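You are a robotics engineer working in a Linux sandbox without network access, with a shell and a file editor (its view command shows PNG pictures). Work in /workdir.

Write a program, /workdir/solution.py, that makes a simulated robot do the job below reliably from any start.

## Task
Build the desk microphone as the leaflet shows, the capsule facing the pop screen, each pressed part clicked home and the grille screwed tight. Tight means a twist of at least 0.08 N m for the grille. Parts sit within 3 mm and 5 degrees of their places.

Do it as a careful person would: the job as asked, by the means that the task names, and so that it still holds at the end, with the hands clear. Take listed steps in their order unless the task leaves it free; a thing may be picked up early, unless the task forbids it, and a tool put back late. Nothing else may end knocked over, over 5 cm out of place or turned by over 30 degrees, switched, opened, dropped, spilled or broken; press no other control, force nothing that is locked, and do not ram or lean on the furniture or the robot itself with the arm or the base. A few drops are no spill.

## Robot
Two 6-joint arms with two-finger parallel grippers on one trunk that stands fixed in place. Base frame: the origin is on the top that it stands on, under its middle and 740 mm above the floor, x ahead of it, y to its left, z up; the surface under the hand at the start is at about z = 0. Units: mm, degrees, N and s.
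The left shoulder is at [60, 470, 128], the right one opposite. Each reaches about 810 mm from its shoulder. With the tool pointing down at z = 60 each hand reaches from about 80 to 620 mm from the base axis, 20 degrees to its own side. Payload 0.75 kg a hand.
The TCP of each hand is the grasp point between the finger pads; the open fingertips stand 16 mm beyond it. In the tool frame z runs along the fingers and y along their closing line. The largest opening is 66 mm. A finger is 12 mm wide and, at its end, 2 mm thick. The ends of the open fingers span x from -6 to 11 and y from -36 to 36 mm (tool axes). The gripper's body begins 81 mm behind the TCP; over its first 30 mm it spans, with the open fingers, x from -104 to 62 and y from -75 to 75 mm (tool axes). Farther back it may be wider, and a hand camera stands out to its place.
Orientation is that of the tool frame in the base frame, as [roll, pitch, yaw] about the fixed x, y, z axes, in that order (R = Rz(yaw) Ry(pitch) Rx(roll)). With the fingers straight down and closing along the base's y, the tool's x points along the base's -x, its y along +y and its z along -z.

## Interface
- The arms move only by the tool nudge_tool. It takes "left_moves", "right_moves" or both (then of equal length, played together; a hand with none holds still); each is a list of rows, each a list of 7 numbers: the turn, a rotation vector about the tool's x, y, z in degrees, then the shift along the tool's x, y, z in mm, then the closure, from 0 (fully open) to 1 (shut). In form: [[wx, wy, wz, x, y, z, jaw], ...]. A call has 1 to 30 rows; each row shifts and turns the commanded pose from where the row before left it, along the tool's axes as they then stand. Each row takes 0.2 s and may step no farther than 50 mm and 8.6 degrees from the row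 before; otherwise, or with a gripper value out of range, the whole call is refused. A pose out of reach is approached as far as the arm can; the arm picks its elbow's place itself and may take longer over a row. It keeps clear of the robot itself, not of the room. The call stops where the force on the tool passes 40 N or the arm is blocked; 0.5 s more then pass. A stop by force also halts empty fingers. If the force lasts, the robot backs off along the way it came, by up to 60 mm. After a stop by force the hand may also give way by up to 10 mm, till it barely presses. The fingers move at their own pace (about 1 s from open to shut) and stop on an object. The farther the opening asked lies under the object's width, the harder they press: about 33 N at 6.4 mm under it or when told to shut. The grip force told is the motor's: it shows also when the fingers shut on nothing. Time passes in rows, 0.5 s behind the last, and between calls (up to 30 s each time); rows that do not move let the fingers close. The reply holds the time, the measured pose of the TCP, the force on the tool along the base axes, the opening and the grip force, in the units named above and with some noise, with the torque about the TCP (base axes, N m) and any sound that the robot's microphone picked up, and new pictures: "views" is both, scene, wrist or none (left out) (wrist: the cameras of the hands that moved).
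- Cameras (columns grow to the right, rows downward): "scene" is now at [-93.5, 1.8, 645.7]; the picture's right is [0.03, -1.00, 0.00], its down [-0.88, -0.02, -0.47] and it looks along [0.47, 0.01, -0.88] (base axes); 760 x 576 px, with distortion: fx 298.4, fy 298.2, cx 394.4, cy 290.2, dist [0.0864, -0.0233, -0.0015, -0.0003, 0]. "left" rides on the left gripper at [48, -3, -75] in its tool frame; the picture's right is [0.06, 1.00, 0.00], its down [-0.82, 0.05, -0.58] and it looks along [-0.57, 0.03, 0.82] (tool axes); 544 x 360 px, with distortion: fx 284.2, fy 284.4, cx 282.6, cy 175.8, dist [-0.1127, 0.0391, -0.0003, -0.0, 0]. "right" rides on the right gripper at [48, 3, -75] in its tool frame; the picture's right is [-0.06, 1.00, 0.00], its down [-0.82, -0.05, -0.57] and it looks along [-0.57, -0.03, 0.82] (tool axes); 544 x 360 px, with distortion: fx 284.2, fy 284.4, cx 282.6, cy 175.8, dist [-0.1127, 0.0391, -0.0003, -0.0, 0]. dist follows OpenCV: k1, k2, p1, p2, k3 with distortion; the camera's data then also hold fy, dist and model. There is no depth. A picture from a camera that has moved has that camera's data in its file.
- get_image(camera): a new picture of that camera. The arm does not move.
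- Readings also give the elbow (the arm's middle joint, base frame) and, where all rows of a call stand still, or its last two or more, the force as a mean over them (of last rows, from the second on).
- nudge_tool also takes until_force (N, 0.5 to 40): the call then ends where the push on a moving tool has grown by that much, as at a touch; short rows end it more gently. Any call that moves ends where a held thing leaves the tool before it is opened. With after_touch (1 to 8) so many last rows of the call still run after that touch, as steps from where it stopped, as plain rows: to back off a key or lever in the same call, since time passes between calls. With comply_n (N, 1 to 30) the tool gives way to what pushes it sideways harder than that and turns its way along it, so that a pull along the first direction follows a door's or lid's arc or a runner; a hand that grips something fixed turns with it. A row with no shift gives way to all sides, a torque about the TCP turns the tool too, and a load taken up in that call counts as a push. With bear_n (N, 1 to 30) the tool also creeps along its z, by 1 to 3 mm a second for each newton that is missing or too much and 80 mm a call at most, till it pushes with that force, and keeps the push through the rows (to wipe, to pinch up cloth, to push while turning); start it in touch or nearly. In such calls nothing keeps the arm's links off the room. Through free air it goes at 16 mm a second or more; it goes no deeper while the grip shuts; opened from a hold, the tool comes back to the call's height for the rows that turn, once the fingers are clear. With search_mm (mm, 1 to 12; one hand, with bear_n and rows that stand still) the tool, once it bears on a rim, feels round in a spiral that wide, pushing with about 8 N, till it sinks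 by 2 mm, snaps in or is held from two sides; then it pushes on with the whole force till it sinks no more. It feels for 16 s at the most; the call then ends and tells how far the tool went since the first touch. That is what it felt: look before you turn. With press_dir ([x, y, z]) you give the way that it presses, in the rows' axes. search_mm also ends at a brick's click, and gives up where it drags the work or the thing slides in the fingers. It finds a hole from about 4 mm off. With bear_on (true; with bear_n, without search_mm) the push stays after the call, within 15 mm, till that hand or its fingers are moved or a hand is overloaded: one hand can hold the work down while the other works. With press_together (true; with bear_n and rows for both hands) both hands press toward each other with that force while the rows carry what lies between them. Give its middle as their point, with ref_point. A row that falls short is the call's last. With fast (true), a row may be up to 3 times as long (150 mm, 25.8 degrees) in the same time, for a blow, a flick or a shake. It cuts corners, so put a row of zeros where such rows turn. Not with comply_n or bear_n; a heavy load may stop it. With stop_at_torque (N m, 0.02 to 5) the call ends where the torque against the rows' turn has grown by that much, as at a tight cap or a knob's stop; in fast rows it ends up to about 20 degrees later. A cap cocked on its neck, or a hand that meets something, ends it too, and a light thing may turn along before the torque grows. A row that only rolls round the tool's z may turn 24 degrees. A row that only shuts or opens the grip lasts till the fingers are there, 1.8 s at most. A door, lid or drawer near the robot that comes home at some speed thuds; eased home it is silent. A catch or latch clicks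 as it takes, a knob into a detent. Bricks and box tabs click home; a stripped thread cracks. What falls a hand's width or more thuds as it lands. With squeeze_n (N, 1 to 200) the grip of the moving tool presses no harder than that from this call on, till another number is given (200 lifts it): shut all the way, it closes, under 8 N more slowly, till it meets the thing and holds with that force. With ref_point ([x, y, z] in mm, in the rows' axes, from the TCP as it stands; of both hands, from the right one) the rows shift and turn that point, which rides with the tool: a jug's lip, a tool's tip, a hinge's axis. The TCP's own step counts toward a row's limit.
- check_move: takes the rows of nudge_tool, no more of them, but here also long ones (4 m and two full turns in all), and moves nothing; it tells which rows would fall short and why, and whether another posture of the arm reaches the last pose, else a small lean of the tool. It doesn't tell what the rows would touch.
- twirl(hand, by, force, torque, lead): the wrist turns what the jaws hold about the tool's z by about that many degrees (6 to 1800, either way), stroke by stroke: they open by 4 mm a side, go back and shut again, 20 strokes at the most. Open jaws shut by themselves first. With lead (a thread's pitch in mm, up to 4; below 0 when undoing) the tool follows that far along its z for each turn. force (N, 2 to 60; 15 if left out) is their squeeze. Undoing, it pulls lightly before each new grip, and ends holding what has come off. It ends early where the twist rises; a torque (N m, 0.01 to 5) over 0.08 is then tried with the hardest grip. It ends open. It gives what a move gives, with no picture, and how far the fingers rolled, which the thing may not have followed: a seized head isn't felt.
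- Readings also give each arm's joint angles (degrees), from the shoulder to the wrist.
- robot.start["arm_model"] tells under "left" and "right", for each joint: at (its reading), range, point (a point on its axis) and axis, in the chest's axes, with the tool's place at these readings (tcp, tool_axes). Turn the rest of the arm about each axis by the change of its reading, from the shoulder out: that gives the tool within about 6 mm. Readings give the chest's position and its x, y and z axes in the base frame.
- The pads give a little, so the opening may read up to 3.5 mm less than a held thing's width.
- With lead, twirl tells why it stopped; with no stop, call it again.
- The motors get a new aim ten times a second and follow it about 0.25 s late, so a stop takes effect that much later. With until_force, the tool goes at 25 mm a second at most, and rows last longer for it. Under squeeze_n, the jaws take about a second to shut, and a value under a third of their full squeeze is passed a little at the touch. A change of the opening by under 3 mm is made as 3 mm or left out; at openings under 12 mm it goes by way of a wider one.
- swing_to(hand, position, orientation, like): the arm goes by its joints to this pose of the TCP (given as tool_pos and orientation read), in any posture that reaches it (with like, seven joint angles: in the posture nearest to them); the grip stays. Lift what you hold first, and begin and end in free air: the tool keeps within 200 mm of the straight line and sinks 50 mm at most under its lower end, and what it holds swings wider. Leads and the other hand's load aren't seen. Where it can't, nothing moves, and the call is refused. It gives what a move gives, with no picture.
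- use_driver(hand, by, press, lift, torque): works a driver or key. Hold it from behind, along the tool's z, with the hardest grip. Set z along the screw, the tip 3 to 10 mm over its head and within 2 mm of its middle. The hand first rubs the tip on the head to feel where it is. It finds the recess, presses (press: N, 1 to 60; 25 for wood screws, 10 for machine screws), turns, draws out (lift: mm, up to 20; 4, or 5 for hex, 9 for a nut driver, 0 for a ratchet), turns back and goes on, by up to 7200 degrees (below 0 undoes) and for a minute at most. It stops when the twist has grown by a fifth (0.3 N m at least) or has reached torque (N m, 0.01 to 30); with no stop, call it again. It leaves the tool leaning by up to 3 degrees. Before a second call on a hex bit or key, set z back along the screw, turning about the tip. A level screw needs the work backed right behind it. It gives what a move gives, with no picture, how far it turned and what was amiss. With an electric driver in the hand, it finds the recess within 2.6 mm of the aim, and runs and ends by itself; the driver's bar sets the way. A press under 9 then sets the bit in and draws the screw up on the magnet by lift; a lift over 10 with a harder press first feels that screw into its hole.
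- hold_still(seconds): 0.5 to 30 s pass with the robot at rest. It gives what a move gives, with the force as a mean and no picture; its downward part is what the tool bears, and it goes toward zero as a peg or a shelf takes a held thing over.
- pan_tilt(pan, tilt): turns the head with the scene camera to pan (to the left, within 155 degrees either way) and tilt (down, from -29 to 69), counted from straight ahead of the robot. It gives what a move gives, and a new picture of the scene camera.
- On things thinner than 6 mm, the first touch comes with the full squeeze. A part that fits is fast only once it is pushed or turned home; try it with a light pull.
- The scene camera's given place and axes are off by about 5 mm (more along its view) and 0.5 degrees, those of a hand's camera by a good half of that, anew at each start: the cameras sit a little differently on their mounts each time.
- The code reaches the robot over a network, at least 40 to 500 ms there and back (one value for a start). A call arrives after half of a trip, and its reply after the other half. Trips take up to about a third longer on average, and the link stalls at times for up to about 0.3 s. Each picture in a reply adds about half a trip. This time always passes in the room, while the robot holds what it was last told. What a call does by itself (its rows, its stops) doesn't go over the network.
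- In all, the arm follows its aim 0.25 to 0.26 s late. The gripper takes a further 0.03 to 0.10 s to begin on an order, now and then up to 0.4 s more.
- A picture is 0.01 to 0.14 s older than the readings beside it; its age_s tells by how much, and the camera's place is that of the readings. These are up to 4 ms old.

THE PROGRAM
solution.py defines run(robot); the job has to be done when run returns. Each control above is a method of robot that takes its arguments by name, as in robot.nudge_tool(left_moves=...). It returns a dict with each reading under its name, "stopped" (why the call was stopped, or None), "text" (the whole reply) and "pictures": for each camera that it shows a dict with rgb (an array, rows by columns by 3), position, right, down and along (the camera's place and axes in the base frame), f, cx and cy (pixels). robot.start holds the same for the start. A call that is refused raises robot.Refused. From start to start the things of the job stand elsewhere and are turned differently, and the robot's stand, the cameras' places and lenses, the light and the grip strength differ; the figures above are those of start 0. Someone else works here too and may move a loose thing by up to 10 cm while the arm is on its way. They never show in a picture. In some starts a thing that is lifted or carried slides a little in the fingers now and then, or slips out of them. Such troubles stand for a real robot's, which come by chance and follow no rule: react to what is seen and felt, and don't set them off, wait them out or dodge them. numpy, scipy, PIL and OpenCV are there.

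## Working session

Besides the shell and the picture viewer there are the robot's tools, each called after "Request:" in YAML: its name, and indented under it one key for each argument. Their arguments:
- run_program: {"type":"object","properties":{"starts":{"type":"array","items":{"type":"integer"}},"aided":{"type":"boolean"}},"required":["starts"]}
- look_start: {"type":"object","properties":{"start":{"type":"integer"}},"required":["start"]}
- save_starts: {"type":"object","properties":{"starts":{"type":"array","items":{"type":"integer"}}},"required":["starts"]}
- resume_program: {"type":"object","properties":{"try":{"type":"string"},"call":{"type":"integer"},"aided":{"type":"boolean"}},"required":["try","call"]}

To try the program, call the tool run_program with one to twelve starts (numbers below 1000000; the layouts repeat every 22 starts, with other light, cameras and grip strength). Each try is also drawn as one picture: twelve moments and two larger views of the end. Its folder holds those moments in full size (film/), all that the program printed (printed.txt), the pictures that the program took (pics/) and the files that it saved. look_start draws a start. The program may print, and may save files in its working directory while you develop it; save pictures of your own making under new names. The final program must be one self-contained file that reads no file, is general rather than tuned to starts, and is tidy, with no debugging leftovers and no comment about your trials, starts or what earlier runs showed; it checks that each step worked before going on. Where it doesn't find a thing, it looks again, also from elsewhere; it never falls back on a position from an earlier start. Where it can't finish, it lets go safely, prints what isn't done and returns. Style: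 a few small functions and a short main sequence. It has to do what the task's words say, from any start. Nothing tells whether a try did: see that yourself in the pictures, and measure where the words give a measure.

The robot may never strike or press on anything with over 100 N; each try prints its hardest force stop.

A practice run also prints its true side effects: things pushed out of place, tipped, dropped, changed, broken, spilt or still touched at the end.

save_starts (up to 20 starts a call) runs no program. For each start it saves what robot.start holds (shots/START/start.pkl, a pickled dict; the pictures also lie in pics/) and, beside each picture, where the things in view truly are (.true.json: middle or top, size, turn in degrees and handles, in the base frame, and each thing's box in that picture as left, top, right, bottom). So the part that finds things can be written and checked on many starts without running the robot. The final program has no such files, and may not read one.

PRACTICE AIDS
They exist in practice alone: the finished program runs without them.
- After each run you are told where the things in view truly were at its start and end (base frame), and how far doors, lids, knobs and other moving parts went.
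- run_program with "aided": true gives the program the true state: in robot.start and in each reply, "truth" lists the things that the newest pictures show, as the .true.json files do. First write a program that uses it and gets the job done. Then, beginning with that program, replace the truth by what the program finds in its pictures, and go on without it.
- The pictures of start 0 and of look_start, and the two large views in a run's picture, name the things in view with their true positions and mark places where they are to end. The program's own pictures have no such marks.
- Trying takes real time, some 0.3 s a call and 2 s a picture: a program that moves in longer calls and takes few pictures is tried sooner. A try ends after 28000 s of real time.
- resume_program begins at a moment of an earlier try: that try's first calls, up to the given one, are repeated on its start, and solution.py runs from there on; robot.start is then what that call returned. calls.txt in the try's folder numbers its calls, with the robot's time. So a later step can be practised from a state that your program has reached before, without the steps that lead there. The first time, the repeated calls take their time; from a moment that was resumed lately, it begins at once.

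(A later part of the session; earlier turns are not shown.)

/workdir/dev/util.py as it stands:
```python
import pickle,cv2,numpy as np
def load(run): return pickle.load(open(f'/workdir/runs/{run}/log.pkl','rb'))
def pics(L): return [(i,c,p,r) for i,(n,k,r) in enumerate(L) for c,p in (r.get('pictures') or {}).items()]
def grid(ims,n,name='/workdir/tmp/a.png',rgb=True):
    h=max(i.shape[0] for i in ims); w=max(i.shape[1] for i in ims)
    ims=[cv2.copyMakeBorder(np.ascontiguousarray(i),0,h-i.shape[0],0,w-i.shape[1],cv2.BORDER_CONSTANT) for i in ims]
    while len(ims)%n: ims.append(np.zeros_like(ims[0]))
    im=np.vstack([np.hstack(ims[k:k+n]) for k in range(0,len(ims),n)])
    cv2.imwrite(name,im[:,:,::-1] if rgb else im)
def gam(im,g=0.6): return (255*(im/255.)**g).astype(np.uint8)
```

Request:
run_program:
  starts: [88,89,92,93,94,95,99,100,105,106,107,108]
  aided: true

```text
start 88: the program ran to its end; ended at 1086 s after 602 calls; force stops 0; side effects: none; picture: runs/038_start88/film.png
truly, at the start (base frame, mm): microphone foot middle [213.0, 25.0, 37.0], turned 124.0 degrees; stem tube middle [50.0, 201.0, 15.0], turned 50.0 degrees; rubber damper middle [171.0, 181.0, 6.0], turned -154.0 degrees; brass band middle [111.0, 306.0, 5.0], turned 46.0 degrees; body sleeve middle [353.0, 255.0, 32.0], turned 2.0 degrees; gain knob middle [26.0, -187.0, 9.0], turned 173.0 degrees; bottom cup middle [251.0, 260.0, 13.0], turned 110.0 degrees; circuit board middle [310.0, -151.0, 37.0], turned -97.0 degrees; capsule deck middle [174.0, -265.0, 12.0], turned 108.0 degrees; capsule middle [77.0, -132.0, 6.0], turned -169.0 degrees; grille middle [380.0, -359.0, 25.0], turned 118.0 degrees; pop screen middle [297.0, -255.0, 109.0],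 turned -97.0 degrees; parts rack middle [304.0, -206.0, 10.0], turned -97.0 degrees; microphone leaflet middle [483.0, -55.0, 133.0], turned -83.0 degrees
truly, at the end (base frame, mm): microphone foot middle [211.0, 25.0, 37.0], turned 123.0 degrees; stem tube middle [193.0, 54.0, 33.0], turned 73.0 degrees; brass band middle [192.0, 55.0, 73.0], turned 21.0 degrees; body sleeve middle [192.0, 54.0, 110.0], turned -33.0 degrees; gain knob middle [245.0, 32.0, 29.0], turned -158.0 degrees; bottom cup middle [192.0, 54.0, 73.0], turned 123.0 degrees; capsule deck middle [192.0, 54.0, 147.0], turned 123.0 degrees; grille middle [192.0, 54.0, 184.0], turned -58.0 degrees; pop screen middle [244.0, -25.0, 122.0], turned 123.0 degrees; parts rack middle [304.0, -206.0, 10.0], turned -97.0 degrees
calls 602 time 1086.3 cpu 219

start 89: the program ran to its end; ended at 1182 s after 634 calls; force stops 0; side effects: none; picture: runs/038_start89/film.png
truly, at the start (base frame, mm): microphone foot middle [212.0, 55.0, 37.0], turned 43.0 degrees; stem tube middle [298.0, 278.0, 15.0], turned 143.0 degrees; rubber damper middle [135.0, 333.0, 6.0], turned 132.0 degrees; brass band middle [194.0, 214.0, 5.0], turned 45.0 degrees; body sleeve middle [4.0, 144.0, 32.0], turned 9.0 degrees; gain knob middle [-8.0, -228.0, 9.0], turned -128.0 degrees; bottom cup middle [106.0, 224.0, 13.0], turned 67.0 degrees; circuit board middle [320.0, -236.0, 37.0], turned -114.0 degrees; capsule deck middle [340.0, -131.0, 12.0], turned -20.0 degrees; capsule middle [66.0, -120.0, 6.0], turned -60.0 degrees; grille middle [162.0, -178.0, 25.0], turned 78.0 degrees; pop screen middle [279.0, -332.0, 109.0], turned -114.0 degrees; parts rack middle [299.0, -287.0, 10.0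], turned -114.0 degrees; microphone leaflet middle [506.0, 80.0, 133.0], turned -91.0 degrees
truly, at the end (base frame, mm): microphone foot middle [212.0, 55.0, 37.0], turned 43.0 degrees; stem tube middle [237.0, 79.0, 33.0], turned 130.0 degrees; brass band middle [237.0, 78.0, 73.0], turned 28.0 degrees; body sleeve middle [238.0, 79.0, 110.0], turned 19.0 degrees; gain knob middle [225.0, 23.0, 29.0], turned -168.0 degrees; bottom cup middle [237.0, 79.0, 73.0], turned 43.0 degrees; capsule deck middle [237.0, 79.0, 147.0], turned 43.0 degrees; grille middle [237.0, 79.0, 184.0], turned 50.0 degrees; pop screen middle [168.0, 14.0, 122.0], turned 43.0 degrees; parts rack middle [299.0, -287.0, 10.0], turned -114.0 degrees
calls 634 time 1182.3 cpu 191

start 92: the program ran to its end; ended at 1316 s after 769 calls; force stops 0; side effects: none; picture: runs/038_start92/film.png
truly, at the start (base frame, mm): microphone foot middle [106.0, 122.0, 37.0], turned -1.0 degrees; stem tube middle [221.0, 268.0, 15.0], turned -178.0 degrees; rubber damper middle [304.0, 300.0, 6.0], turned 95.0 degrees; brass band middle [25.0, 248.0, 5.0], turned 110.0 degrees; body sleeve middle [289.0, 134.0, 32.0], turned 129.0 degrees; gain knob middle [-10.0, -103.0, 9.0], turned 162.0 degrees; bottom cup middle [312.0, 53.0, 13.0], turned -164.0 degrees; circuit board middle [210.0, -264.0, 37.0], turned -104.0 degrees; capsule deck middle [63.0, -89.0, 12.0], turned 71.0 degrees; capsule middle [37.0, -266.0, 6.0], turned 54.0 degrees; grille middle [248.0, -173.0, 25.0], turned 105.0 degrees; pop screen middle [185.0, -366.0, 109.0], turned -104.0 degrees; parts rack middle [197.0, -317.0, 10.0], turned -104.0 degrees; microphone leaflet middle [481.0, 64.0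, 133.0], turned -91.0 degrees
truly, at the end (base frame, mm): microphone foot middle [107.0, 123.0, 37.0], turned 0.0 degrees; stem tube middle [142.0, 123.0, 33.0], turned 156.0 degrees; rubber damper middle [142.0, 123.0, 53.0], turned 47.0 degrees; brass band middle [142.0, 123.0, 73.0], turned 131.0 degrees; body sleeve middle [141.0, 123.0, 110.0], turned 113.0 degrees; gain knob middle [95.0, 91.0, 29.0], turned -175.0 degrees; capsule deck middle [142.0, 123.0, 147.0], turned 0.0 degrees; grille middle [142.0, 123.0, 184.0], turned -179.0 degrees; pop screen middle [47.0, 123.0, 122.0], turned 0.0 degrees; parts rack middle [197.0, -318.0, 10.0], turned -104.0 degrees
calls 769 time 1315.5 cpu 261

start 93: the program ran to its end; ended at 1462 s after 687 calls; force stops 0; side effects: none; picture: runs/038_start93/film.png
truly, at the start (base frame, mm): microphone foot middle [136.0, -16.0, 37.0], turned -90.0 degrees; stem tube middle [315.0, -156.0, 15.0], turned -103.0 degrees; rubber damper middle [160.0, 233.0, 6.0], turned 119.0 degrees; brass band middle [311.0, 14.0, 5.0], turned 148.0 degrees; body sleeve middle [307.0, 134.0, 32.0], turned 1.0 degrees; gain knob middle [345.0, -249.0, 9.0], turned 95.0 degrees; bottom cup middle [418.0, 223.0, 13.0], turned 6.0 degrees; circuit board middle [269.0, -235.0, 37.0], turned -89.0 degrees; capsule deck middle [236.0, -159.0, 12.0], turned -174.0 degrees; capsule middle [5.0, -117.0, 6.0], turned 130.0 degrees; grille middle [156.0, -264.0, 25.0], turned -115.0 degrees; pop screen middle [271.0, -340.0, 109.0], turned -89.0 degrees; microphone leaflet middle [478.0, -40.0, 133.0], turned -90.0 degrees; parts rack middle [270.0, -290.0, 10.0], turned -89.0 degrees
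truly, at the end (base frame, mm): microphone foot middle [143.0, -20.0, 37.0], turned -95.0 degrees; brass band middle [140.0, -55.0, 73.0], turned 117.0 degrees; body sleeve middle [140.0, -55.0, 110.0], turned -38.0 degrees; gain knob middle [112.0, -5.0, 29.0], turned 103.0 degrees; bottom cup middle [139.0, -55.0, 73.0], turned -95.0 degrees; capsule deck middle [139.0, -55.0, 147.0], turned -95.0 degrees; capsule middle [139.0, -55.0, 174.0], turned 85.0 degrees; grille middle [139.0, -55.0, 184.0], turned -34.0 degrees; pop screen middle [148.0, 40.0, 122.0], turned 85.0 degrees; parts rack middle [270.0, -290.0, 10.0], turned -89.0 degrees
calls 687 time 1461.4 cpu 246

start 94: the program ran to its end; ended at 1239 s after 632 calls; force stops 0; side effects: none; picture: runs/038_start94/film.png
truly, at the start (base frame, mm): microphone foot middle [157.0, 103.0, 37.0], turned -166.0 degrees; stem tube middle [132.0, -22.0, 15.0], turned -78.0 degrees; rubber damper middle [213.0, -271.0, 6.0], turned -122.0 degrees; brass band middle [207.0, -110.0, 5.0], turned 173.0 degrees; body sleeve middle [-38.0, -116.0, 32.0], turned -166.0 degrees; gain knob middle [282.0, 287.0, 9.0], turned -132.0 degrees; bottom cup middle [333.0, -145.0, 13.0], turned 169.0 degrees; circuit board middle [-3.0, 188.0, 37.0], turned 98.0 degrees; capsule deck middle [-7.0, 105.0, 12.0], turned -89.0 degrees; capsule middle [256.0, 408.0, 6.0], turned 20.0 degrees; grille middle [163.0, 327.0, 25.0], turned -179.0 degrees; pop screen middle [-17.0, 292.0, 109.0], turned 98.0 degrees; parts rack middle [-11.0, 242.0, 10.0], turned 98.0 degrees
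truly, at the end (base frame, mm): microphone foot middle [157.0, 103.0, 37.0], turned -166.0 degrees; stem tube middle [123.0, 95.0, 33.0], turned -71.0 degrees; brass band middle [123.0, 95.0, 73.0], turned -170.0 degrees; body sleeve middle [123.0, 95.0, 110.0], turned 151.0 degrees; gain knob middle [161.0, 137.0, 29.0], turned 160.0 degrees; capsule deck middle [123.0, 95.0, 147.0], turned -164.0 degrees; grille middle [123.0, 95.0, 184.0], turned 62.0 degrees; pop screen middle [215.0, 118.0, 122.0], turned -166.0 degrees
calls 632 time 1238.8 cpu 252

start 95: the program ran to its end; ended at 1783 s after 933 calls; force stops 0; side effects: none; picture: runs/038_start95/film.png
truly, at the start (base frame, mm): microphone foot middle [154.0, -7.0, 37.0], turned 77.0 degrees; stem tube middle [178.0, 152.0, 15.0], turned -5.0 degrees; rubber damper middle [336.0, 63.0, 6.0], turned -43.0 degrees; brass band middle [175.0, 291.0, 5.0], turned -104.0 degrees; body sleeve middle [300.0, 216.0, 32.0], turned -3.0 degrees; gain knob middle [262.0, 26.0, 9.0], turned 156.0 degrees; bottom cup middle [27.0, 165.0, 13.0], turned -30.0 degrees; circuit board middle [261.0, -187.0, 37.0], turned -91.0 degrees; capsule deck middle [163.0, -162.0, 12.0], turned 51.0 degrees; capsule middle [78.0, -305.0, 6.0], turned -169.0 degrees; grille middle [-24.0, -105.0, 25.0], turned 66.0 degrees; pop screen middle [258.0, -292.0, 109.0], turned -91.0 degrees; microphone leaflet middle [495.0, 11.0, 133.0], turned -88.0 degrees; parts rack middle [259.0, -242.0, 10.0], turned -91.0 degrees
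truly, at the end (base frame, mm): microphone foot middle [151.0, -6.0, 37.0], turned 75.0 degrees; brass band middle [160.0, 28.0, 73.0], turned -121.0 degrees; body sleeve middle [160.0, 28.0, 110.0], turned -32.0 degrees; gain knob middle [179.0, -26.0, 29.0], turned 123.0 degrees; capsule deck middle [160.0, 28.0, 147.0], turned 76.0 degrees; grille middle [160.0, 28.0, 184.0], turned 0.0 degrees; pop screen middle [136.0, -64.0, 122.0], turned -105.0 degrees; parts rack middle [259.0, -242.0, 10.0], turned -92.0 degrees
[67] Trying again: the foot is not where it was.
[245] Trying again: the gain knob does not go onto its seat.
[268] Trying again: the foot is not where it was.
calls 933 time 1783.0 cpu 303

start 99: the program ran to its end; ended at 1182 s after 673 calls; force stops 0; side effects: none; picture: runs/038_start99/film.png
truly, at the start (base frame, mm): microphone foot middle [174.0, -52.0, 37.0], turned -84.0 degrees; stem tube middle [220.0, 83.0, 15.0], turned -8.0 degrees; rubber damper middle [161.0, 225.0, 6.0], turned 34.0 degrees; brass band middle [343.0, 258.0, 5.0], turned 48.0 degrees; body sleeve middle [214.0, 143.0, 32.0], turned 96.0 degrees; gain knob middle [76.0, -116.0, 9.0], turned -167.0 degrees; bottom cup middle [109.0, 122.0, 13.0], turned 59.0 degrees; circuit board middle [298.0, -244.0, 37.0], turned -89.0 degrees; capsule deck middle [306.0, 130.0, 12.0], turned -112.0 degrees; capsule middle [339.0, -114.0, 6.0], turned 12.0 degrees; grille middle [294.0, -19.0, 25.0], turned -37.0 degrees; pop screen middle [301.0, -349.0, 109.0], turned -89.0 degrees; microphone leaflet middle [481.0, -12.0, 133.0], turned -88.0 degrees; parts rack middle [299.0, -299.0, 10.0], turned -89.0 degrees
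truly, at the end (base frame, mm): microphone foot middle [176.0, -53.0, 37.0], turned -86.0 degrees; stem tube middle [179.0, -88.0, 33.0], turned -14.0 degrees; brass band middle [179.0, -89.0, 73.0], turned 18.0 degrees; body sleeve middle [178.0, -88.0, 110.0], turned 88.0 degrees; gain knob middle [143.0, -44.0, 29.0], turned 166.0 degrees; bottom cup middle [178.0, -88.0, 73.0], turned 94.0 degrees; capsule deck middle [178.0, -88.0, 147.0], turned -85.0 degrees; capsule middle [178.0, -88.0, 174.0], turned -86.0 degrees; grille middle [178.0, -88.0, 184.0], turned -159.0 degrees; pop screen middle [172.0, 7.0, 122.0], turned -87.0 degrees; parts rack middle [299.0, -299.0, 10.0], turned -89.0 degrees
calls 673 time 1181.9 cpu 225

start 100: the program ran to its end; ended at 1378 s after 694 calls; force stops 0; side effects: none; picture: runs/038_start100/film.png
truly, at the start (base frame, mm): microphone foot middle [175.0, 66.0, 37.0], turned -171.0 degrees; stem tube middle [302.0, 33.0, 15.0], turned -107.0 degrees; rubber damper middle [338.0, 253.0, 6.0], turned 21.0 degrees; brass band middle [198.0, 182.0, 5.0], turned -88.0 degrees; body sleeve middle [180.0, 318.0, 32.0], turned -3.0 degrees; gain knob middle [257.0, -52.0, 9.0], turned -81.0 degrees; bottom cup middle [291.0, 341.0, 13.0], turned -96.0 degrees; circuit board middle [202.0, -151.0, 37.0], turned -83.0 degrees; capsule deck middle [58.0, -269.0, 12.0], turned -27.0 degrees; capsule middle [321.0, -61.0, 6.0], turned 176.0 degrees; grille middle [17.0, -178.0, 25.0], turned -107.0 degrees; pop screen middle [215.0, -256.0, 109.0], turned -83.0 degrees; parts rack middle [209.0, -206.0, 10.0], turned -83.0 degrees; microphone leaflet middle [508.0, 155.0, 133.0], turned -90.0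 degrees
truly, at the end (base frame, mm): microphone foot middle [175.0, 67.0, 37.0], turned -171.0 degrees; stem tube middle [140.0, 61.0, 33.0], turned -152.0 degrees; rubber damper middle [141.0, 61.0, 53.0], turned -26.0 degrees; brass band middle [140.0, 61.0, 73.0], turned -94.0 degrees; body sleeve middle [140.0, 62.0, 110.0], turned -28.0 degrees; gain knob middle [182.0, 100.0, 29.0], turned -135.0 degrees; bottom cup middle [140.0, 61.0, 73.0], turned -171.0 degrees; capsule deck middle [140.0, 61.0, 147.0], turned 9.0 degrees; grille middle [140.0, 61.0, 184.0], turned -7.0 degrees; pop screen middle [215.0, -256.0, 109.0], turned -83.0 degrees; parts rack middle [209.0, -206.0, 10.0], turned -83.0 degrees; microphone leaflet middle [508.0, 155.0, 133.0], turned -90.0 degrees
[320] Trying again: the brass band is not where it was.
[615] Trying again: the foot is not where it seemed to be.
[622] Trying again: the foot is not where it seemed to be.
[629] Trying again: the foot is not where it seemed to be.
[636] Trying again: the foot is not where it seemed to be.
[643] Trying again: the foot is not where it seemed to be.
[650] Trying again: the foot is not where it seemed to be.
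[657] Trying again: the foot is not where it seemed to be.
[664] Trying again: the foot is not where it seemed to be.
[671] Trying again: the foot is not where it seemed to be.
[678] Trying again: the foot is not where it seemed to be.
[685] Trying again: the foot is not where it seemed to be.
[692] Trying again: the foot is not where it seemed to be.
[692] Stopped: the pop screen could not be fitted. Not fitted: pop screen
calls 694 time 1377.6 cpu 247

start 105: the program ran to its end; ended at 1366 s after 645 calls; force stops 0; side effects: none; picture: runs/038_start105/film.png
truly, at the start (base frame, mm): microphone foot middle [219.0, 0.0, 37.0], turned 88.0 degrees; stem tube middle [421.0, 275.0, 15.0], turned 80.0 degrees; rubber damper middle [93.0, 163.0, 6.0], turned 114.0 degrees; brass band middle [202.0, 365.0, 5.0], turned -3.0 degrees; body sleeve middle [242.0, 194.0, 32.0], turned -29.0 degrees; gain knob middle [-17.0, -228.0, 9.0], turned 101.0 degrees; bottom cup middle [287.0, 371.0, 13.0], turned -137.0 degrees; circuit board middle [270.0, -148.0, 37.0], turned -67.0 degrees; capsule deck middle [41.0, -136.0, 12.0], turned 90.0 degrees; capsule middle [33.0, -291.0, 6.0], turned -33.0 degrees; grille middle [166.0, -242.0, 25.0], turned -22.0 degrees; pop screen middle [310.0, -245.0, 109.0], turned -67.0 degrees; parts rack middle [291.0, -199.0, 10.0], turned -67.0 degrees
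truly, at the end (base frame, mm): microphone foot middle [220.0, 1.0, 37.0], turned 88.0 degrees; stem tube middle [221.0, 36.0, 33.0], turned 28.0 degrees; brass band middle [221.0, 36.0, 73.0], turned -42.0 degrees; body sleeve middle [221.0, 36.0, 110.0], turned -43.0 degrees; gain knob middle [251.0, -12.0, 29.0], turned 98.0 degrees; bottom cup middle [221.0, 36.0, 73.0], turned 88.0 degrees; capsule deck middle [221.0, 36.0, 147.0], turned 88.0 degrees; grille middle [221.0, 36.0, 184.0], turned -164.0 degrees; pop screen middle [218.0, -59.0, 122.0], turned 89.0 degrees; parts rack middle [290.0, -200.0, 10.0], turned -67.0 degrees
calls 645 time 1365.9 cpu 237

start 106: the program ran to its end; ended at 1266 s after 673 calls; force stops 0; side effects: none; picture: runs/038_start106/film.png
truly, at the start (base frame, mm): microphone foot middle [165.0, -23.0, 37.0], turned -85.0 degrees; stem tube middle [43.0, -100.0, 15.0], turned 119.0 degrees; rubber damper middle [16.0, 198.0, 6.0], turned -138.0 degrees; brass band middle [200.0, 125.0, 5.0], turned -9.0 degrees; body sleeve middle [110.0, 149.0, 32.0], turned -77.0 degrees; gain knob middle [306.0, -85.0, 9.0], turned 82.0 degrees; bottom cup middle [215.0, 261.0, 13.0], turned -130.0 degrees; circuit board middle [256.0, -182.0, 37.0], turned -106.0 degrees; capsule deck middle [102.0, -268.0, 12.0], turned 4.0 degrees; capsule middle [182.0, -406.0, 6.0], turned 128.0 degrees; grille middle [69.0, -176.0, 25.0], turned 10.0 degrees; pop screen middle [227.0, -283.0, 109.0], turned -106.0 degrees; microphone leaflet middle [488.0, 33.0, 133.0], turned -87.0 degrees; parts rack middle [240.0, -235.0, 10.0], turned -106.0 degrees
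truly, at the end (base frame, mm): microphone foot middle [171.0, -26.0, 37.0], turned -90.0 degrees; stem tube middle [171.0, -61.0, 33.0], turned 110.0 degrees; brass band middle [171.0, -61.0, 73.0], turned -4.0 degrees; body sleeve middle [171.0, -62.0, 110.0], turned -89.0 degrees; gain knob middle [139.0, -15.0, 29.0], turned 120.0 degrees; bottom cup middle [171.0, -61.0, 73.0], turned -89.0 degrees; capsule deck middle [171.0, -61.0, 147.0], turned -90.0 degrees; capsule middle [171.0, -61.0, 174.0], turned 90.0 degrees; grille middle [171.0, -61.0, 184.0], turned -180.0 degrees; pop screen middle [171.0, 34.0, 122.0], turned -91.0 degrees; parts rack middle [239.0, -237.0, 10.0], turned -106.0 degrees
calls 673 time 1266.2 cpu 228

start 107: the program ran to its end; ended at 1300 s after 665 calls; force stops 0; side effects: none; picture: runs/038_start107/film.png
truly, at the start (base frame, mm): microphone foot middle [246.0, -22.0, 37.0], turned -5.0 degrees; stem tube middle [220.0, 203.0, 15.0], turned 77.0 degrees; rubber damper middle [72.0, 93.0, 6.0], turned -179.0 degrees; brass band middle [65.0, 260.0, 5.0], turned -87.0 degrees; body sleeve middle [156.0, 326.0, 32.0], turned -169.0 degrees; gain knob middle [180.0, -120.0, 9.0], turned 158.0 degrees; bottom cup middle [229.0, 121.0, 13.0], turned 29.0 degrees; circuit board middle [94.0, -262.0, 37.0], turned -56.0 degrees; capsule deck middle [369.0, -337.0, 12.0], turned -89.0 degrees; capsule middle [96.0, -172.0, 6.0], turned 50.0 degrees; grille middle [0.0, -129.0, 25.0], turned 166.0 degrees; pop screen middle [153.0, -349.0, 109.0], turned -56.0 degrees; microphone leaflet middle [483.0, -53.0, 133.0], turned -91.0 degrees; parts rack middle [125.0, -308.0, 10.0], turned -56.0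 degrees
truly, at the end (base frame, mm): microphone foot middle [247.0, -27.0, 37.0], turned -8.0 degrees; brass band middle [283.0, -32.0, 73.0], turned -116.0 degrees; body sleeve middle [282.0, -32.0, 110.0], turned 147.0 degrees; gain knob middle [231.0, -57.0, 29.0], turned 147.0 degrees; bottom cup middle [282.0, -32.0, 73.0], turned -8.0 degrees; capsule deck middle [282.0, -32.0, 147.0], turned -9.0 degrees; capsule middle [282.0, -32.0, 174.0], turned 171.0 degrees; grille middle [282.0, -32.0, 184.0], turned -37.0 degrees; pop screen middle [188.0, -18.0, 122.0], turned -9.0 degrees; parts rack middle [125.0, -309.0, 10.0], turned -56.0 degrees
calls 665 time 1299.6 cpu 199

start 108: the program ran to its end; ended at 1319 s after 627 calls; force stops 0; side effects: none; picture: runs/038_start108/film.png
truly, at the start (base frame, mm): microphone foot middle [259.0, -44.0, 37.0], turned 90.0 degrees; stem tube middle [83.0, 33.0, 15.0], turned -85.0 degrees; rubber damper middle [81.0, 104.0, 6.0], turned -75.0 degrees; brass band middle [163.0, 212.0, 5.0], turned -168.0 degrees; body sleeve middle [57.0, 270.0, 32.0], turned -71.0 degrees; gain knob middle [74.0, -341.0, 9.0], turned -20.0 degrees; bottom cup middle [256.0, 127.0, 13.0], turned -122.0 degrees; circuit board middle [256.0, -192.0, 37.0], turned -74.0 degrees; capsule deck middle [164.0, -203.0, 12.0], turned -27.0 degrees; capsule middle [48.0, -258.0, 6.0], turned -112.0 degrees; grille middle [55.0, -131.0, 25.0], turned 155.0 degrees; pop screen middle [285.0, -293.0, 109.0], turned -74.0 degrees; microphone leaflet middle [474.0, 87.0, 133.0], turned -95.0 degrees; parts rack middle [272.0, -244.0, 10.0], turned -74.0 degrees
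truly, at the end (base frame, mm): microphone foot middle [258.0, -44.0, 37.0], turned 91.0 degrees; stem tube middle [257.0, -9.0, 33.0], turned -69.0 degrees; brass band middle [258.0, -9.0, 73.0], turned -161.0 degrees; body sleeve middle [257.0, -10.0, 110.0], turned -55.0 degrees; gain knob middle [290.0, -56.0, 29.0], turned 13.0 degrees; bottom cup middle [257.0, -9.0, 73.0], turned -89.0 degrees; circuit board middle [257.0, -9.0, 109.0], turned -89.0 degrees; capsule deck middle [257.0, -9.0, 147.0], turned -89.0 degrees; capsule middle [257.0, -9.0, 174.0], turned -89.0 degrees; grille middle [257.0, -9.0, 184.0], turned -41.0 degrees; pop screen middle [258.0, -104.0, 122.0], turned 90.0 degrees; parts rack middle [271.0, -245.0, 10.0], turned -74.0 degrees
calls 627 time 1318.6 cpu 192
```

```bash
cd /workdir; grep -n "==== 10" runs/038_start100/dev.txt; awk '/==== 10/{f=1} f' runs/038_start100/dev.txt | head -40 | cut -c1-220; echo ....; awk '/==== 9/{f=1} /==== 10/{f=0} f' runs/038_start100/dev.txt | tail -22 | cut -c1-220; ls runs/038_start100/heads
```

```text
661:[608 1171] ==== 10 pop screen
[608 1171] ==== 10 pop screen
[608 1171]  LOCATE pop screen
[611 1179]    head 0 69
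[611 1179]     doubt foot 0.18 miss 3
[611 1179]     search foot 0.31 at [178.  53.   0.] lean 0 miss 13
[611 1179]     search foot 0.31 at [178.  53.   0.] lean 0 miss 13
[611 1179]     search foot 0.31 at [178.  53.   0.] lean 0 miss 13
[611 1179]     doubt pop screen 0.38 miss 6
[611 1179]     search pop screen 0.69 at [ 222. -269.    6.] lean 0 miss 15
[611 1179]   survey foot:0.31/13 leaflet:0.43/19 rack:0.45/4 screen:0.69/15
[615 1190]   fit200 look foot q=0.07 d [ 0.01 -0.02 -1.31 -0.24  0.55  0.05] prior [0.2 0.2 4.  6.1 6.1 0.8] 2.3s
[615 1190] PRINT Trying again: the foot is not where it seemed to be.
[615 1190]  LOCATE pop screen
[618 1199]    head 0 69
[618 1199]   survey foot:0.31/13 leaflet:0.43/19 rack:0.46/4 screen:0.70/15
[622 1206]   fit201 look foot q=0.16 d [ 0.04  0.01 -5.71  1.51  6.18  0.05] prior [0.2 0.2 4.  6.1 6.1 0.7] 2.5s
[622 1206] PRINT Trying again: the foot is not where it seemed to be.
[622 1206]  LOCATE pop screen
[625 1214]    head 0 69
[625 1214]   survey foot:0.29/13 leaflet:0.43/19 rack:0.46/4 screen:0.70/15
[629 1221]   fit202 look foot q=0.20 d [  0.05  -0.07  -0.41 -20.08  20.     0.72] prior [0.2 0.2 4.  6.1 6.1 0.8] 2.4s
[629 1221] PRINT Trying again: the foot is not where it seemed to be.
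[629 1221]  LOCATE pop screen
[632 1230]    head 0 69
[632 1230]   survey foot:0.29/13 leaflet:0.43/19 rack:0.45/4 screen:0.70/15
[636 1238]   fit203 look foot q=0.07 d [ 0.02  0.01 -0.63 -0.37  0.33 -0.13] prior [0.2 0.2 4.  6.1 6.1 0.8] 2.4s
[636 1238] PRINT Trying again: the foot is not where it seemed to be.
[636 1238]  LOCATE pop screen
[639 1248]    head 0 69
[639 1248]   survey foot:0.30/13 leaflet:0.43/19 rack:0.45/4 screen:0.70/15
[643 1255]   fit204 look foot q=0.11 d [-0.03 -0.02  1.25  1.23 -1.97  0.17] prior [0.2 0.2 4.  6.1 6.1 0.8] 2.2s
[643 1255] PRINT Trying again: the foot is not where it seemed to be.
[643 1255]  LOCATE pop screen
[646 1264]    head 0 69
[646 1264]   survey foot:0.31/13 leaflet:0.43/19 rack:0.45/4 screen:0.70/15
[650 1270]   fit205 look foot q=0.11 d [ -0.02  -0.04   0.86   1.52 -19.9    0.27] prior [0.2 0.2 4.  6.1 6.1 1. ] 2.7s
[650 1270] PRINT Trying again: the foot is not where it seemed to be.
[650 1270]  LOCATE pop screen
[653 1278]    head 0 69
[653 1278]   survey foot:0.31/13 leaflet:0.43/19 rack:0.45/4 screen:0.70/15
....
[577 1014]       settle off [0.52 1.13 1.49] rot [ 0.1 -0.4  0. ] F [ 0.2 -0.7  1.7] op 66.1
[578 1016]       settle off [ 0.41 -0.31  0.56] rot [ 0.2  0.1 -0.1] F [ 0.1 -2.5  2.2] op 66.1
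[580 1037]    twirl [136.6, 55.1, 201.0] None 240.0
[582 1041]       settle off [ 1.53 -0.01  1.13] rot [ 0.  -0.1 -0.4] F [-0.2 -1.   1.8] op 66.1
[583 1044]       settle off [-0.54  0.36  0.53] rot [ 0.  -0.1  0. ] F [-0.1 -0.8  2.6] op 66.1
[585 1064]    twirl [136.3, 54.7, 199.6] None 240.0
[587 1069]       settle off [ 0.63 -0.75  2.12] rot [ 0.2 -0.2  0. ] F [-0.6 -1.1  1.7] op 66.1
[588 1071]       settle off [-0.02 -0.13  0.33] rot [-0.1 -0.1  0. ] F [-0.3 -1.   2.2] op 66.1
[590 1091]    twirl [135.9, 54.7, 200.2] None 240.0
[592 1096]       settle off [ 0.06 -1.08  2.29] rot [ 0.1 -0.4 -0.3] F [-0.2 -1.4  1.4] op 65.9
[593 1098]       settle off [-1.09  0.2  -0.45] rot [-0.2  0.1  0.2] F [-0.8 -0.7  2.1] op 65.9
[594 1101]       settle off [0.33 0.13 0.08] rot [0.1 0.3 0.2] F [ 0.1 -1.   1.8] op 65.9
[596 1121]    twirl [136.3, 54.8, 199.0] None 240.0
[598 1126]       settle off [ 1.22 -0.75  1.78] rot [-0.3 -0.4 -0.2] F [0.  0.5 0.8] op 66.1
[599 1128]       settle off [0.22 0.4  0.46] rot [0.1 0.1 0. ] F [ 0.5 -0.6  1.6] op 66.1
[601 1147]    twirl [136.3, 55.0, 201.7] the twist at the wrist rose to the torque asked for 107.0
[603 1152]       settle off [-0.19 -1.18  1.29] rot [-0.1 -0.4 -0.1] F [ 0.  -0.9  1.7] op 66.1
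[604 1154]       settle off [ 0.    0.29 -0.24] rot [0.3 0.1 0.4] F [0.1 0.4 0.3] op 66.1
[606 1168]    twirl [136.3, 55.4, 203.1] the twist at the wrist rose to the torque asked for 0.0
[608 1171]   fit198 look foot q=0.65 d [-0.04 -0.01 -0.1   0.3  -0.65  0.03] prior [0.2 0.2 5.  4.  4.  0.6] 1.9s
[608 1171]   fit199 look grille q=0.48 d [-0.21  0.51  0.    1.65 -1.22 -1.17] prior [1.1 1.2 1.5 2.1 2.1 3.1] 0.3s
[608 1171]   JOINED grille {'centre': [140.0, 61.0, 184.0], 'size': [50.0, 50.0, 65.0], 'yaw': -22.0}
0003.jpg
0032.jpg
0033.jpg
0098.jpg
0154.jpg
0203.jpg
0255.jpg
0311.jpg
0323.jpg
0370.jpg
0418.jpg
0471.jpg
0522.jpg
0611.jpg
0618.jpg
0625.jpg
0632.jpg
0639.jpg
0646.jpg
0653.jpg
0660.jpg
0667.jpg
0674.jpg
0681.jpg
0688.jpg
```

```bash
cd /workdir; awk '/==== 0/{f=1} /==== 1 /{f=0} f' runs/038_start95/dev.txt | grep -v "settle off" | cut -c1-200 | head -130
```

```text
[46 109] ==== 0 gain knob
[46 109]  LOCATE gain knob
[47 127]    head 0 69
[47 127]   survey foot:0.53/7 leaflet:0.49/28 rack:0.59/6 screen:0.70/7 sleeve:0.72/5 deck:0.65/7 band:0.62/6 board:0.30/5 damper:0.76/7 capsule:0.56/7 knob:0.68/7 grille:0.33/6 cup:0.43/5 tube:0.50/6
[47 127]  INSPECT gain knob
[51 134]     search gain knob 0.61 at [256.  27.  -0.] lean 0 miss 6
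[51 134]     placed gain knob [256.  27.   0.] lean 0 miss 6
[51 134]   fit8 look gain knob q=0.65 d [-0.01  0.01  0.04  0.01  0.19  0.23] prior [0.3 0.5 0.7 4.7 3.5 0.9] 0.3s
[53 134]   plan 0.1 left w23 tip None tilt 0 0 [67. 35. 81. -2. 62. 21.] [77. 37. 73. -2. 68. 15.] to [180. -23.  39.]
[53 134]  PICK gain knob
[56 143]   fit9 look gain knob q=0.35 d [ 0.   -0.02 -0.01  2.1  -0.01  0.17] prior [0.4 0.4 0.7 3.1 3.1 0.9] 0.3s
[62 152]     grip 0 -> 21.8 33.3
[63 153]   fit10 check_hold gain knob q=0.25 d [ 0.   -0.02 -0.    0.24 -0.21  0.1 ] prior [0.9 0.9 2.5 0.8 0.8 0.7] 0.2s
[63 153]   fit11 check_hold gain knob q=0.38 d [ 1.84  1.73  0.01  0.02 -0.05  0.59] prior [3.6 3.6 2.  2.3 2.3 3. ] 0.2s
[63 153]   fit12 check_hold gain knob q=0.58 d [ 0.93  0.05  0.03 -1.13  1.24  6.48] prior [14.7 14.8  5.   6.2  6.1  7. ] 0.3s
[63 153]   fit13 check_hold gain knob q=0.29 d [-6.76 -7.39 -0.12  6.2  -5.84  5.74] prior [14.7 14.8  5.   6.2  6.1  7. ] 0.3s
[63 153]   fit14 check_hold gain knob q=0.60 d [ 0.74  0.03  0.05 -1.22  1.29 -7.23] prior [14.7 14.8  5.   6.2  6.1  7. ] 0.3s
[64 156]  FIT_ON gain knob
[67 159]   fit15 check_hold gain knob q=0.63 d [-0.    0.   -0.   -0.02  0.02  0.05] prior [0.5 0.5 0.3 0.4 0.4 0.5] 0.2s
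[67 159]   fit16 check_hold gain knob q=0.65 d [-0.08 -0.03  0.01 -0.09  0.08  0.27] prior [3.6 3.6 2.  2.2 2.2 3. ] 0.2s
[67 159]   fit17 look foot q=0.11 d [ 0.11 -0.02  0.05 -0.25 -0.39  0.34] prior [0.4 0.4 0.3 0.9 0.8 1. ] 0.3s
[67 159] PRINT Trying again: the foot is not where it was.
[67 159]  LOCATE gain knob
[70 167]    head 0 69
[70 167]   survey foot:0.54/7 leaflet:0.49/28 rack:0.57/6 screen:0.71/7 sleeve:0.72/5 deck:0.62/7 band:0.63/6 board:0.35/5 damper:0.76/7 capsule:0.56/7 knob:NONE grille:0.32/6 cup:0.41/5 tube:0.50/6
[74 174]   fit18 look foot q=0.56 d [ 0.05  0.1  -0.01 -0.26 -0.16  0.08] prior [0.3 0.3 3.  5.  5.  0.8] 0.6s
[78 180]   plan 0.4 left w21.8 tip None tilt 5 1 [ -2. -14.  91.   2. 104.  -2.] [77. 37. 73. -2. 67.  0.] to [180. -26.  37.]
[78 180]  FIT_ON gain knob
[81 187]   fit19 check_hold gain knob q=0.61 d [-0.    0.01 -0.   -0.01  0.02  0.02] prior [0.5 0.5 0.3 0.4 0.4 0.5] 0.2s
[81 187]   fit20 check_hold gain knob q=0.62 d [-0.09  0.01  0.   -0.06  0.05  0.19] prior [3.6 3.6 2.  2.2 2.2 3. ] 0.3s
[81 187]   fit21 look foot q=0.22 d [-0.06  0.1  -0.13  0.09  1.22  0.52] prior [0.4 0.4 0.4 1.3 1.1 1. ] 0.4s
[84 192]   fit22 check_hold gain knob q=0.60 d [-0.01 -0.01 -0.   -0.    0.01  0.02] prior [0.5 0.5 0.3 0.4 0.4 0.5] 0.2s
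[84 192]   fit23 check_hold gain knob q=0.62 d [-0.08 -0.01  0.   -0.03  0.02  0.12] prior [3.6 3.6 2.  2.2 2.2 3. ] 0.2s
[84 192]   fit24 look foot q=0.08 d [ 0.    0.01 -0.01 -0.    0.05  0.03] prior [0.4 0.4 0.4 1.3 0.8 1. ] 0.3s
[86 198]     press 14.3
[87 199]       press off [ 0.01 -0.02 14.41] rot [ 0.  -0.1 -0.1] F [-0.7  1.  16.9] op 21.8
[88 200]       press off [ 0.03 -0.04 14.38] rot [ 0.  -0.2  0.1] F [-1.3  3.  17.4] op 21.8
[92 204]   fit25 check_hold gain knob q=0.62 d [ 0.    0.01 -0.    0.   -0.    0.03] prior [0.5 0.5 0.3 0.4 0.4 0.5] 0.2s
[92 204]   fit26 check_hold gain knob q=0.63 d [-0.03  0.06  0.   -0.03  0.02  0.09] prior [3.6 3.6 2.  2.2 2.2 3. ] 0.3s
[92 204]   fit27 look foot q=0.24 d [ 0.02 -0.    0.02 -0.07  0.34  0.13] prior [0.4 0.4 0.5 1.3 0.9 1. ] 0.3s
[94 207]   fit28 check_hold gain knob q=0.63 d [ 0.    0.01 -0.   -0.01  0.01  0.  ] prior [0.5 0.5 0.3 0.4 0.4 0.5] 0.2s
[94 207]   fit29 check_hold gain knob q=0.63 d [-0.03  0.04  0.01 -0.04  0.03  0.09] prior [3.6 3.6 2.  2.2 2.2 3. ] 0.3s
[94 207]   fit30 look foot q=0.22 d [ 0.02  0.02 -0.   -0.12  0.28  0.21] prior [0.4 0.4 0.4 1.3 0.7 1. ] 0.4s
[96 212]     press 14.0
[97 214]       press off [ 0.15 -0.59 13.96] rot [ 0.  -0.4 -0.1] F [-1.4  3.9 17.3] op 21.8
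[98 215]       press off [ 0.14 -0.66 13.92] rot [ 0.1 -0.6 -0.1] F [-0.4  0.4 16.2] op 21.8
[102 218]   fit31 check_hold gain knob q=0.62 d [ 0.05  0.05  0.   -0.   -0.01  0.03] prior [0.5 0.5 0.3 0.4 0.4 0.5] 0.2s
[102 218]   fit32 check_hold gain knob q=0.64 d [ 0.21  0.19  0.02 -0.05  0.02  0.07] prior [3.6 3.6 2.  2.2 2.2 3. ] 0.3s
[102 218]   fit33 look foot q=0.29 d [ 0.   -0.02  0.08  0.02 -0.11 -0.03] prior [0.4 0.4 0.4 1.3 0.8 0.9] 0.3s
[104 222]   fit34 check_hold gain knob q=0.61 d [ 0.04  0.04  0.   -0.02  0.01  0.02] prior [0.5 0.5 0.3 0.4 0.4 0.5] 0.2s
[104 222]   fit35 check_hold gain knob q=0.63 d [ 0.17  0.16  0.01 -0.06  0.04  0.05] prior [3.6 3.6 2.  2.2 2.2 3. ] 0.2s
[104 222]   fit36 look foot q=0.29 d [ 0.   -0.01  0.05 -0.01 -0.06 -0.01] prior [0.4 0.4 0.4 1.3 0.7 0.9] 0.3s
[108 232]     press 14.0
[109 233]       press off [-0.16 -0.65 13.83] rot [ 0.  -0.2 -0. ] F [-0.8  3.9 12.9] op 21.8
[110 234]       press off [-0.13 -0.69 13.77] rot [ 0.  -0.4 -0. ] F [-1.6  2.5 12.6] op 21.8
[114 238]   fit37 check_hold gain knob q=0.62 d [ 0.02  0.02 -0.   -0.01  0.    0.01] prior [0.5 0.5 0.3 0.4 0.4 0.5] 0.2s
[114 238]   fit38 check_hold gain knob q=0.63 d [ 0.08  0.08  0.   -0.03  0.02  0.04] prior [3.6 3.6 2.  2.2 2.2 3. ] 0.2s
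[114 238]   fit39 look foot q=0.29 d [ 0.01  0.    0.03 -0.05  0.1   0.06] prior [0.4 0.4 0.4 1.3 0.8 0.9] 0.3s
[116 242]   fit40 check_hold gain knob q=0.61 d [ 0.01  0.01 -0.   -0.01  0.01  0.01] prior [0.5 0.5 0.3 0.4 0.4 0.5] 0.2s
[116 242]   fit41 check_hold gain knob q=0.63 d [ 0.08  0.08  0.   -0.04  0.04  0.06] prior [3.6 3.6 2.  2.2 2.2 3. ] 0.3s
[116 242]   fit42 look foot q=0.30 d [ 0.01  0.    0.01 -0.01  0.14  0.05] prior [0.4 0.4 0.4 1.2 0.7 0.9] 0.3s
[118 248]     press 13.6
[119 249]       press off [ 0.08 -0.24 13.63] rot [ 0.1 -0.1  0. ] F [-1.7  3.3 15.1] op 21.8
[120 250]       press off [ 0.11 -0.39 13.68] rot [ 0.1 -0.3 -0. ] F [-1.   2.2 15. ] op 21.8
[124 254]   fit43 check_hold gain knob q=0.62 d [ 0.02  0.02 -0.   -0.01  0.    0.02] prior [0.5 0.5 0.3 0.4 0.4 0.5] 0.2s
[124 254]   fit44 check_hold gain knob q=0.64 d [ 0.08  0.08  0.   -0.04  0.03  0.06] prior [3.6 3.6 2.  2.2 2.2 3. ] 0.3s
[124 254]   fit45 look foot q=0.30 d [-0.   -0.01  0.05 -0.   -0.12 -0.02] prior [0.4 0.4 0.4 1.3 0.8 0.9] 0.3s
[126 257]   fit46 check_hold gain knob q=0.62 d [ 0.02  0.02 -0.   -0.01  0.01  0.01] prior [0.5 0.5 0.3 0.4 0.4 0.5] 0.2s
[126 257]   fit47 check_hold gain knob q=0.63 d [ 0.11  0.11  0.   -0.03  0.02  0.  ] prior [3.6 3.6 2.  2.2 2.2 3. ] 0.2s
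[126 257]   fit48 look foot q=0.30 d [ 0.   -0.01  0.02  0.03  0.01 -0.01] prior [0.4 0.4 0.4 1.2 0.7 0.9] 0.3s
[128 262]     press 13.8
[129 263]       press off [ 0.02 -0.22 13.8 ] rot [ 0.  -0.1 -0. ] F [-1.3  3.3 14.8] op 21.8
[130 264]       press off [ 0.02 -0.22 13.8 ] rot [ 0.  -0.1 -0. ] F [-0.4 -0.1 17.5] op 21.8
[133 267]   fit49 check_hold gain knob q=0.62 d [ 0.01  0.01  0.   -0.01  0.01  0.01] prior [0.5 0.5 0.3 0.4 0.4 0.5] 0.2s
[133 267]   fit50 check_hold gain knob q=0.64 d [ 0.06  0.05  0.   -0.03  0.02  0.04] prior [3.6 3.6 2.  2.2 2.2 3. ] 0.3s
[133 267]   fit51 look foot q=0.28 d [0.   0.   0.   0.   0.01 0.02] prior [0.4 0.4 0.4 1.2 0.8 0.9] 0.3s
[135 270]   fit52 check_hold gain knob q=0.64 d [ 0.01  0.01 -0.   -0.01  0.    0.  ] prior [0.5 0.5 0.3 0.4 0.4 0.5] 0.2s
[135 270]   fit53 check_hold gain knob q=0.64 d [ 0.05  0.04  0.   -0.02  0.02  0.04] prior [3.6 3.6 2.  2.2 2.2 3. ] 0.3s
[135 270]   fit54 look foot q=0.29 d [ 0.01  0.01  0.   -0.02  0.13  0.08] prior [0.4 0.4 0.4 1.3 0.7 0.9] 0.4s
[137 276]     press 13.9
[138 277]       press off [ 0.03  0.06 13.82] rot [ 0.  -0.2 -0. ] F [-0.7  0.8 15.5] op 21.8
[139 278]       press off [ 0.08 -0.03 13.82] rot [ 0.  -0.6 -0. ] F [-0.9  0.1 14.8] op 21.8
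[143 282]   fit55 check_hold gain knob q=0.63 d [ 0.02  0.01  0.   -0.   -0.    0.01] prior [0.5 0.5 0.3 0.4 0.4 0.5] 0.2s
[143 282]   fit56 check_hold gain knob q=0.64 d [ 0.07  0.04  0.   -0.02  0.02  0.03] prior [3.6 3.6 2.  2.2 2.2 3. ] 0.3s
[143 282]   fit57 look foot q=0.27 d [-0.   -0.01  0.06  0.03 -0.17 -0.06] prior [0.4 0.4 0.4 1.3 0.8 1. ] 0.3s
[145 286]   fit58 check_hold gain knob q=0.64 d [ 0.02  0.02 -0.   -0.    0.    0.  ] prior [0.5 0.5 0.3 0.4 0.4 0.5] 0.2s
[145 286]   fit59 check_hold gain knob q=0.64 d [ 0.09  0.06 -0.   -0.01  0.02 -0.  ] prior [3.6 3.6 2.  2.2 2.2 3. ] 0.3s
[145 286]   fit60 look foot q=0.27 d [ 0.01  0.02 -0.03 -0.05  0.25  0.15] prior [0.4 0.4 0.4 1.3 0.7 1. ] 0.3s
[149 296]     press 13.8
[150 297]       press off [ 0.03 -0.14 13.78] rot [ 0.  -0.2 -0. ] F [-0.3  2.1 15.8] op 21.8
[151 298]       press off [ 0.07 -0.41 13.71] rot [ 0.  -0.5 -0. ] F [-1.3  2.2 17.5] op 21.8
[155 302]   fit61 check_hold gain knob q=0.62 d [ 0.    0.01 -0.    0.    0.01  0.  ] prior [0.5 0.5 0.3 0.4 0.4 0.5] 0.2s
[155 302]   fit62 check_hold gain knob q=0.62 d [-0.03  0.01 -0.01 -0.01  0.03  0.06] prior [3.6 3.6 2.  2.2 2.2 3. ] 0.2s
[155 302]   fit63 look foot q=0.28 d [ 0.   -0.    0.05 -0.01  0.02  0.03] prior [0.4 0.4 0.4 1.3 0.8 1. ] 0.4s
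[157 306]   fit64 check_hold gain knob q=0.62 d [-0.01 -0.   -0.   -0.    0.01  0.  ] prior [0.5 0.5 0.3 0.4 0.4 0.5] 0.2s
[157 306]   fit65 check_hold gain knob q=0.63 d [-0.04 -0.    0.   -0.02  0.01  0.04] prior [3.6 3.6 2.  2.2 2.2 3. ] 0.2s
[157 306]   fit66 look foot q=0.33 d [-0.   -0.01  0.01  0.04 -0.04 -0.06] prior [0.4 0.4 0.4 1.3 0.7 1. ] 0.3s
[160 314]     press 13.6
[161 315]       press off [ 0.12 -0.22 13.57] rot [ 0.  -0.1 -0. ] F [-0.9  2.9 16. ] op 21.8
[162 316]       press off [ 0.08 -0.24 13.68] rot [ 0.1 -0.1  0. ] F [-2.7  8.2 12.3] op 21.8
[166 320]   fit67 check_hold gain knob q=0.61 d [-0.    0.   -0.   -0.    0.01  0.01] prior [0.5 0.5 0.3 0.4 0.4 0.5] 0.2s
[166 320]   fit68 check_hold gain knob q=0.62 d [-0.07 -0.    0.   -0.02  0.01  0.06] prior [3.6 3.6 2.  2.2 2.2 3. ] 0.3s
[166 320]   fit69 look foot q=0.31 d [-0.    0.    0.01 -0.03 -0.1  -0.  ] prior [0.4 0.4 0.4 1.4 0.8 1. ] 0.4s
[168 323]   fit70 check_hold gain knob q=0.62 d [-0.    0.   -0.   -0.    0.01  0.01] prior [0.5 0.5 0.3 0.4 0.4 0.5] 0.2s
[168 323]   fit71 check_hold gain knob q=0.61 d [-0.08 -0.01  0.01 -0.03  0.01  0.06] prior [3.6 3.6 2.  2.2 2.2 3. ] 0.3s
[168 323]   fit72 look foot q=0.30 d [-0.   -0.01  0.02  0.   -0.09 -0.03] prior [0.4 0.4 0.4 1.3 0.7 0.9] 0.3s
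[170 329]     press 13.7
[171 330]       press off [ 0.12 -0.22 13.64] rot [ 0.  -0.1 -0. ] F [-0.8  2.5 14.1] op 21.8
[172 331]       press off [ 0.14 -0.27 13.58] rot [ 0.  -0.3 -0. ] F [-1.   0.8 17.2] op 21.8
[175 334]   fit73 check_hold gain knob q=0.61 d [-0.02 -0.02  0.    0.   -0.    0.01] prior [0.5 0.5 0.3 0.4 0.4 0.5] 0.2s
[175 334]   fit74 check_hold gain knob q=0.61 d [-0.1  -0.06  0.   -0.01  0.    0.07] prior [3.6 3.6 2.  2.2 2.2 3. ] 0.3s
[175 334]   fit75 look foot q=0.30 d [ 0.01  0.01  0.01 -0.05  0.11  0.09] prior [0.4 0.4 0.4 1.3 0.7 0.9] 0.3s
[177 337]   fit76 check_hold gain knob q=0.61 d [-0.01 -0.01 -0.   -0.    0.    0.01] prior [0.5 0.5 0.3 0.4 0.4 0.5] 0.1s
[177 337]   fit77 check_hold gain knob q=0.62 d [-0.05 -0.03  0.   -0.01  0.    0.04] prior [3.6 3.6 2.  2.2 2.2 3. ] 0.2s
[177 337]   fit78 look foot q=0.30 d [ 0.    0.01 -0.01 -0.02  0.05  0.04] prior [0.4 0.4 0.4 1.3 0.7 0.9] 0.2s
[179 342]     press 13.7
[180 343]       press off [ 0.03 -0.35 13.62] rot [ 0.  -0.2 -0. ] F [-0.2  4.  16.5] op 21.8
[181 344]       press off [ 0.05 -0.37 13.59] rot [ 0.  -0.3 -0. ] F [-1.2  2.4 16.5] op 21.8
[187 350]   fit79 check_hold gain knob q=0.62 d [-0.01 -0.   -0.    0.    0.    0.  ] prior [0.5 0.5 0.3 0.4 0.4 0.5] 0.2s
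[187 350]   fit80 check_hold gain knob q=0.62 d [-0.01  0.03  0.01 -0.02  0.    0.05] prior [3.6 3.6 2.  2.2 2.2 3. ] 0.3s
[187 350]   fit81 look foot q=0.32 d [ 0.   -0.01  0.03  0.03 -0.17 -0.05] prior [0.4 0.4 0.4 1.3 0.7 0.9] 0.4s
[189 354]   fit82 check_hold gain knob q=0.62 d [-0.01  0.    0.   -0.   -0.    0.  ] prior [0.5 0.5 0.3 0.4 0.4 0.5] 0.2s
[189 354]   fit83 check_hold gain knob q=0.62 d [-0.01  0.02  0.01 -0.01 -0.01  0.01] prior [3.6 3.6 2.  2.2 2.2 3. ] 0.3s
[189 354]   fit84 look foot q=0.32 d [-0.   -0.    0.01 -0.01 -0.08 -0.02] prior [0.4 0.4 0.4 1.2 0.7 0.9] 0.4s
[190 357]     press 13.8
[191 358]       press off [-0.01 -0.   13.79] rot [-0.   0.  -0.1] F [-0.9  1.9 14.7] op 21.8
[192 359]       press off [ 0.01 -0.02 13.77] rot [ 0.  -0.1 -0.1] F [-1.1  3.7 11.9] op 21.8
[193 360]       press off [ 0.01 -0.02 13.77] rot [ 0.  -0.1 -0.1] F [-0.6  0.6 15.9] op 21.8
[197 364]   fit85 check_hold gain knob q=0.62 d [ 0.    0.01  0.   -0.01  0.    0.01] prior [0.5 0.5 0.3 0.4 0.4 0.5] 0.2s
[197 364]   fit86 check_hold gain knob q=0.63 d [-0.01  0.03  0.01 -0.01 -0.    0.03] prior [3.6 3.6 2.  2.2 2.2 3. ] 0.2s
```

```bash
cd /workdir; python3 dev/fits.py 038_start95 "[8,9,10,11,12,14,15,17,18,21,24,27]" 4 400; cp tmp/a.png tmp/b.png; python3 dev/fits.py 038_start100 "[198,199,200,201,202,203,204,205]" 4 400; cat dev/fits.py
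```

```text
import sys,glob; sys.path.insert(0,'/workdir/dev')
from util import *
run=glob.glob(f'/workdir/runs/{sys.argv[1]}*')[0]; fs=sorted(glob.glob(run+'/fits/*.jpg'))
idx=eval(sys.argv[2]) if len(sys.argv)>2 else range(len(fs)); n=int(sys.argv[3]) if len(sys.argv)>3 else 6; sz=int(sys.argv[4]) if len(sys.argv)>4 else 270
ims=[cv2.imread(fs[k]) for k in idx if k<len(fs)]
grid([cv2.resize(i,None,fx=sz/400,fy=sz/400,interpolation=cv2.INTER_AREA) for i in ims],n,rgb=False)
```

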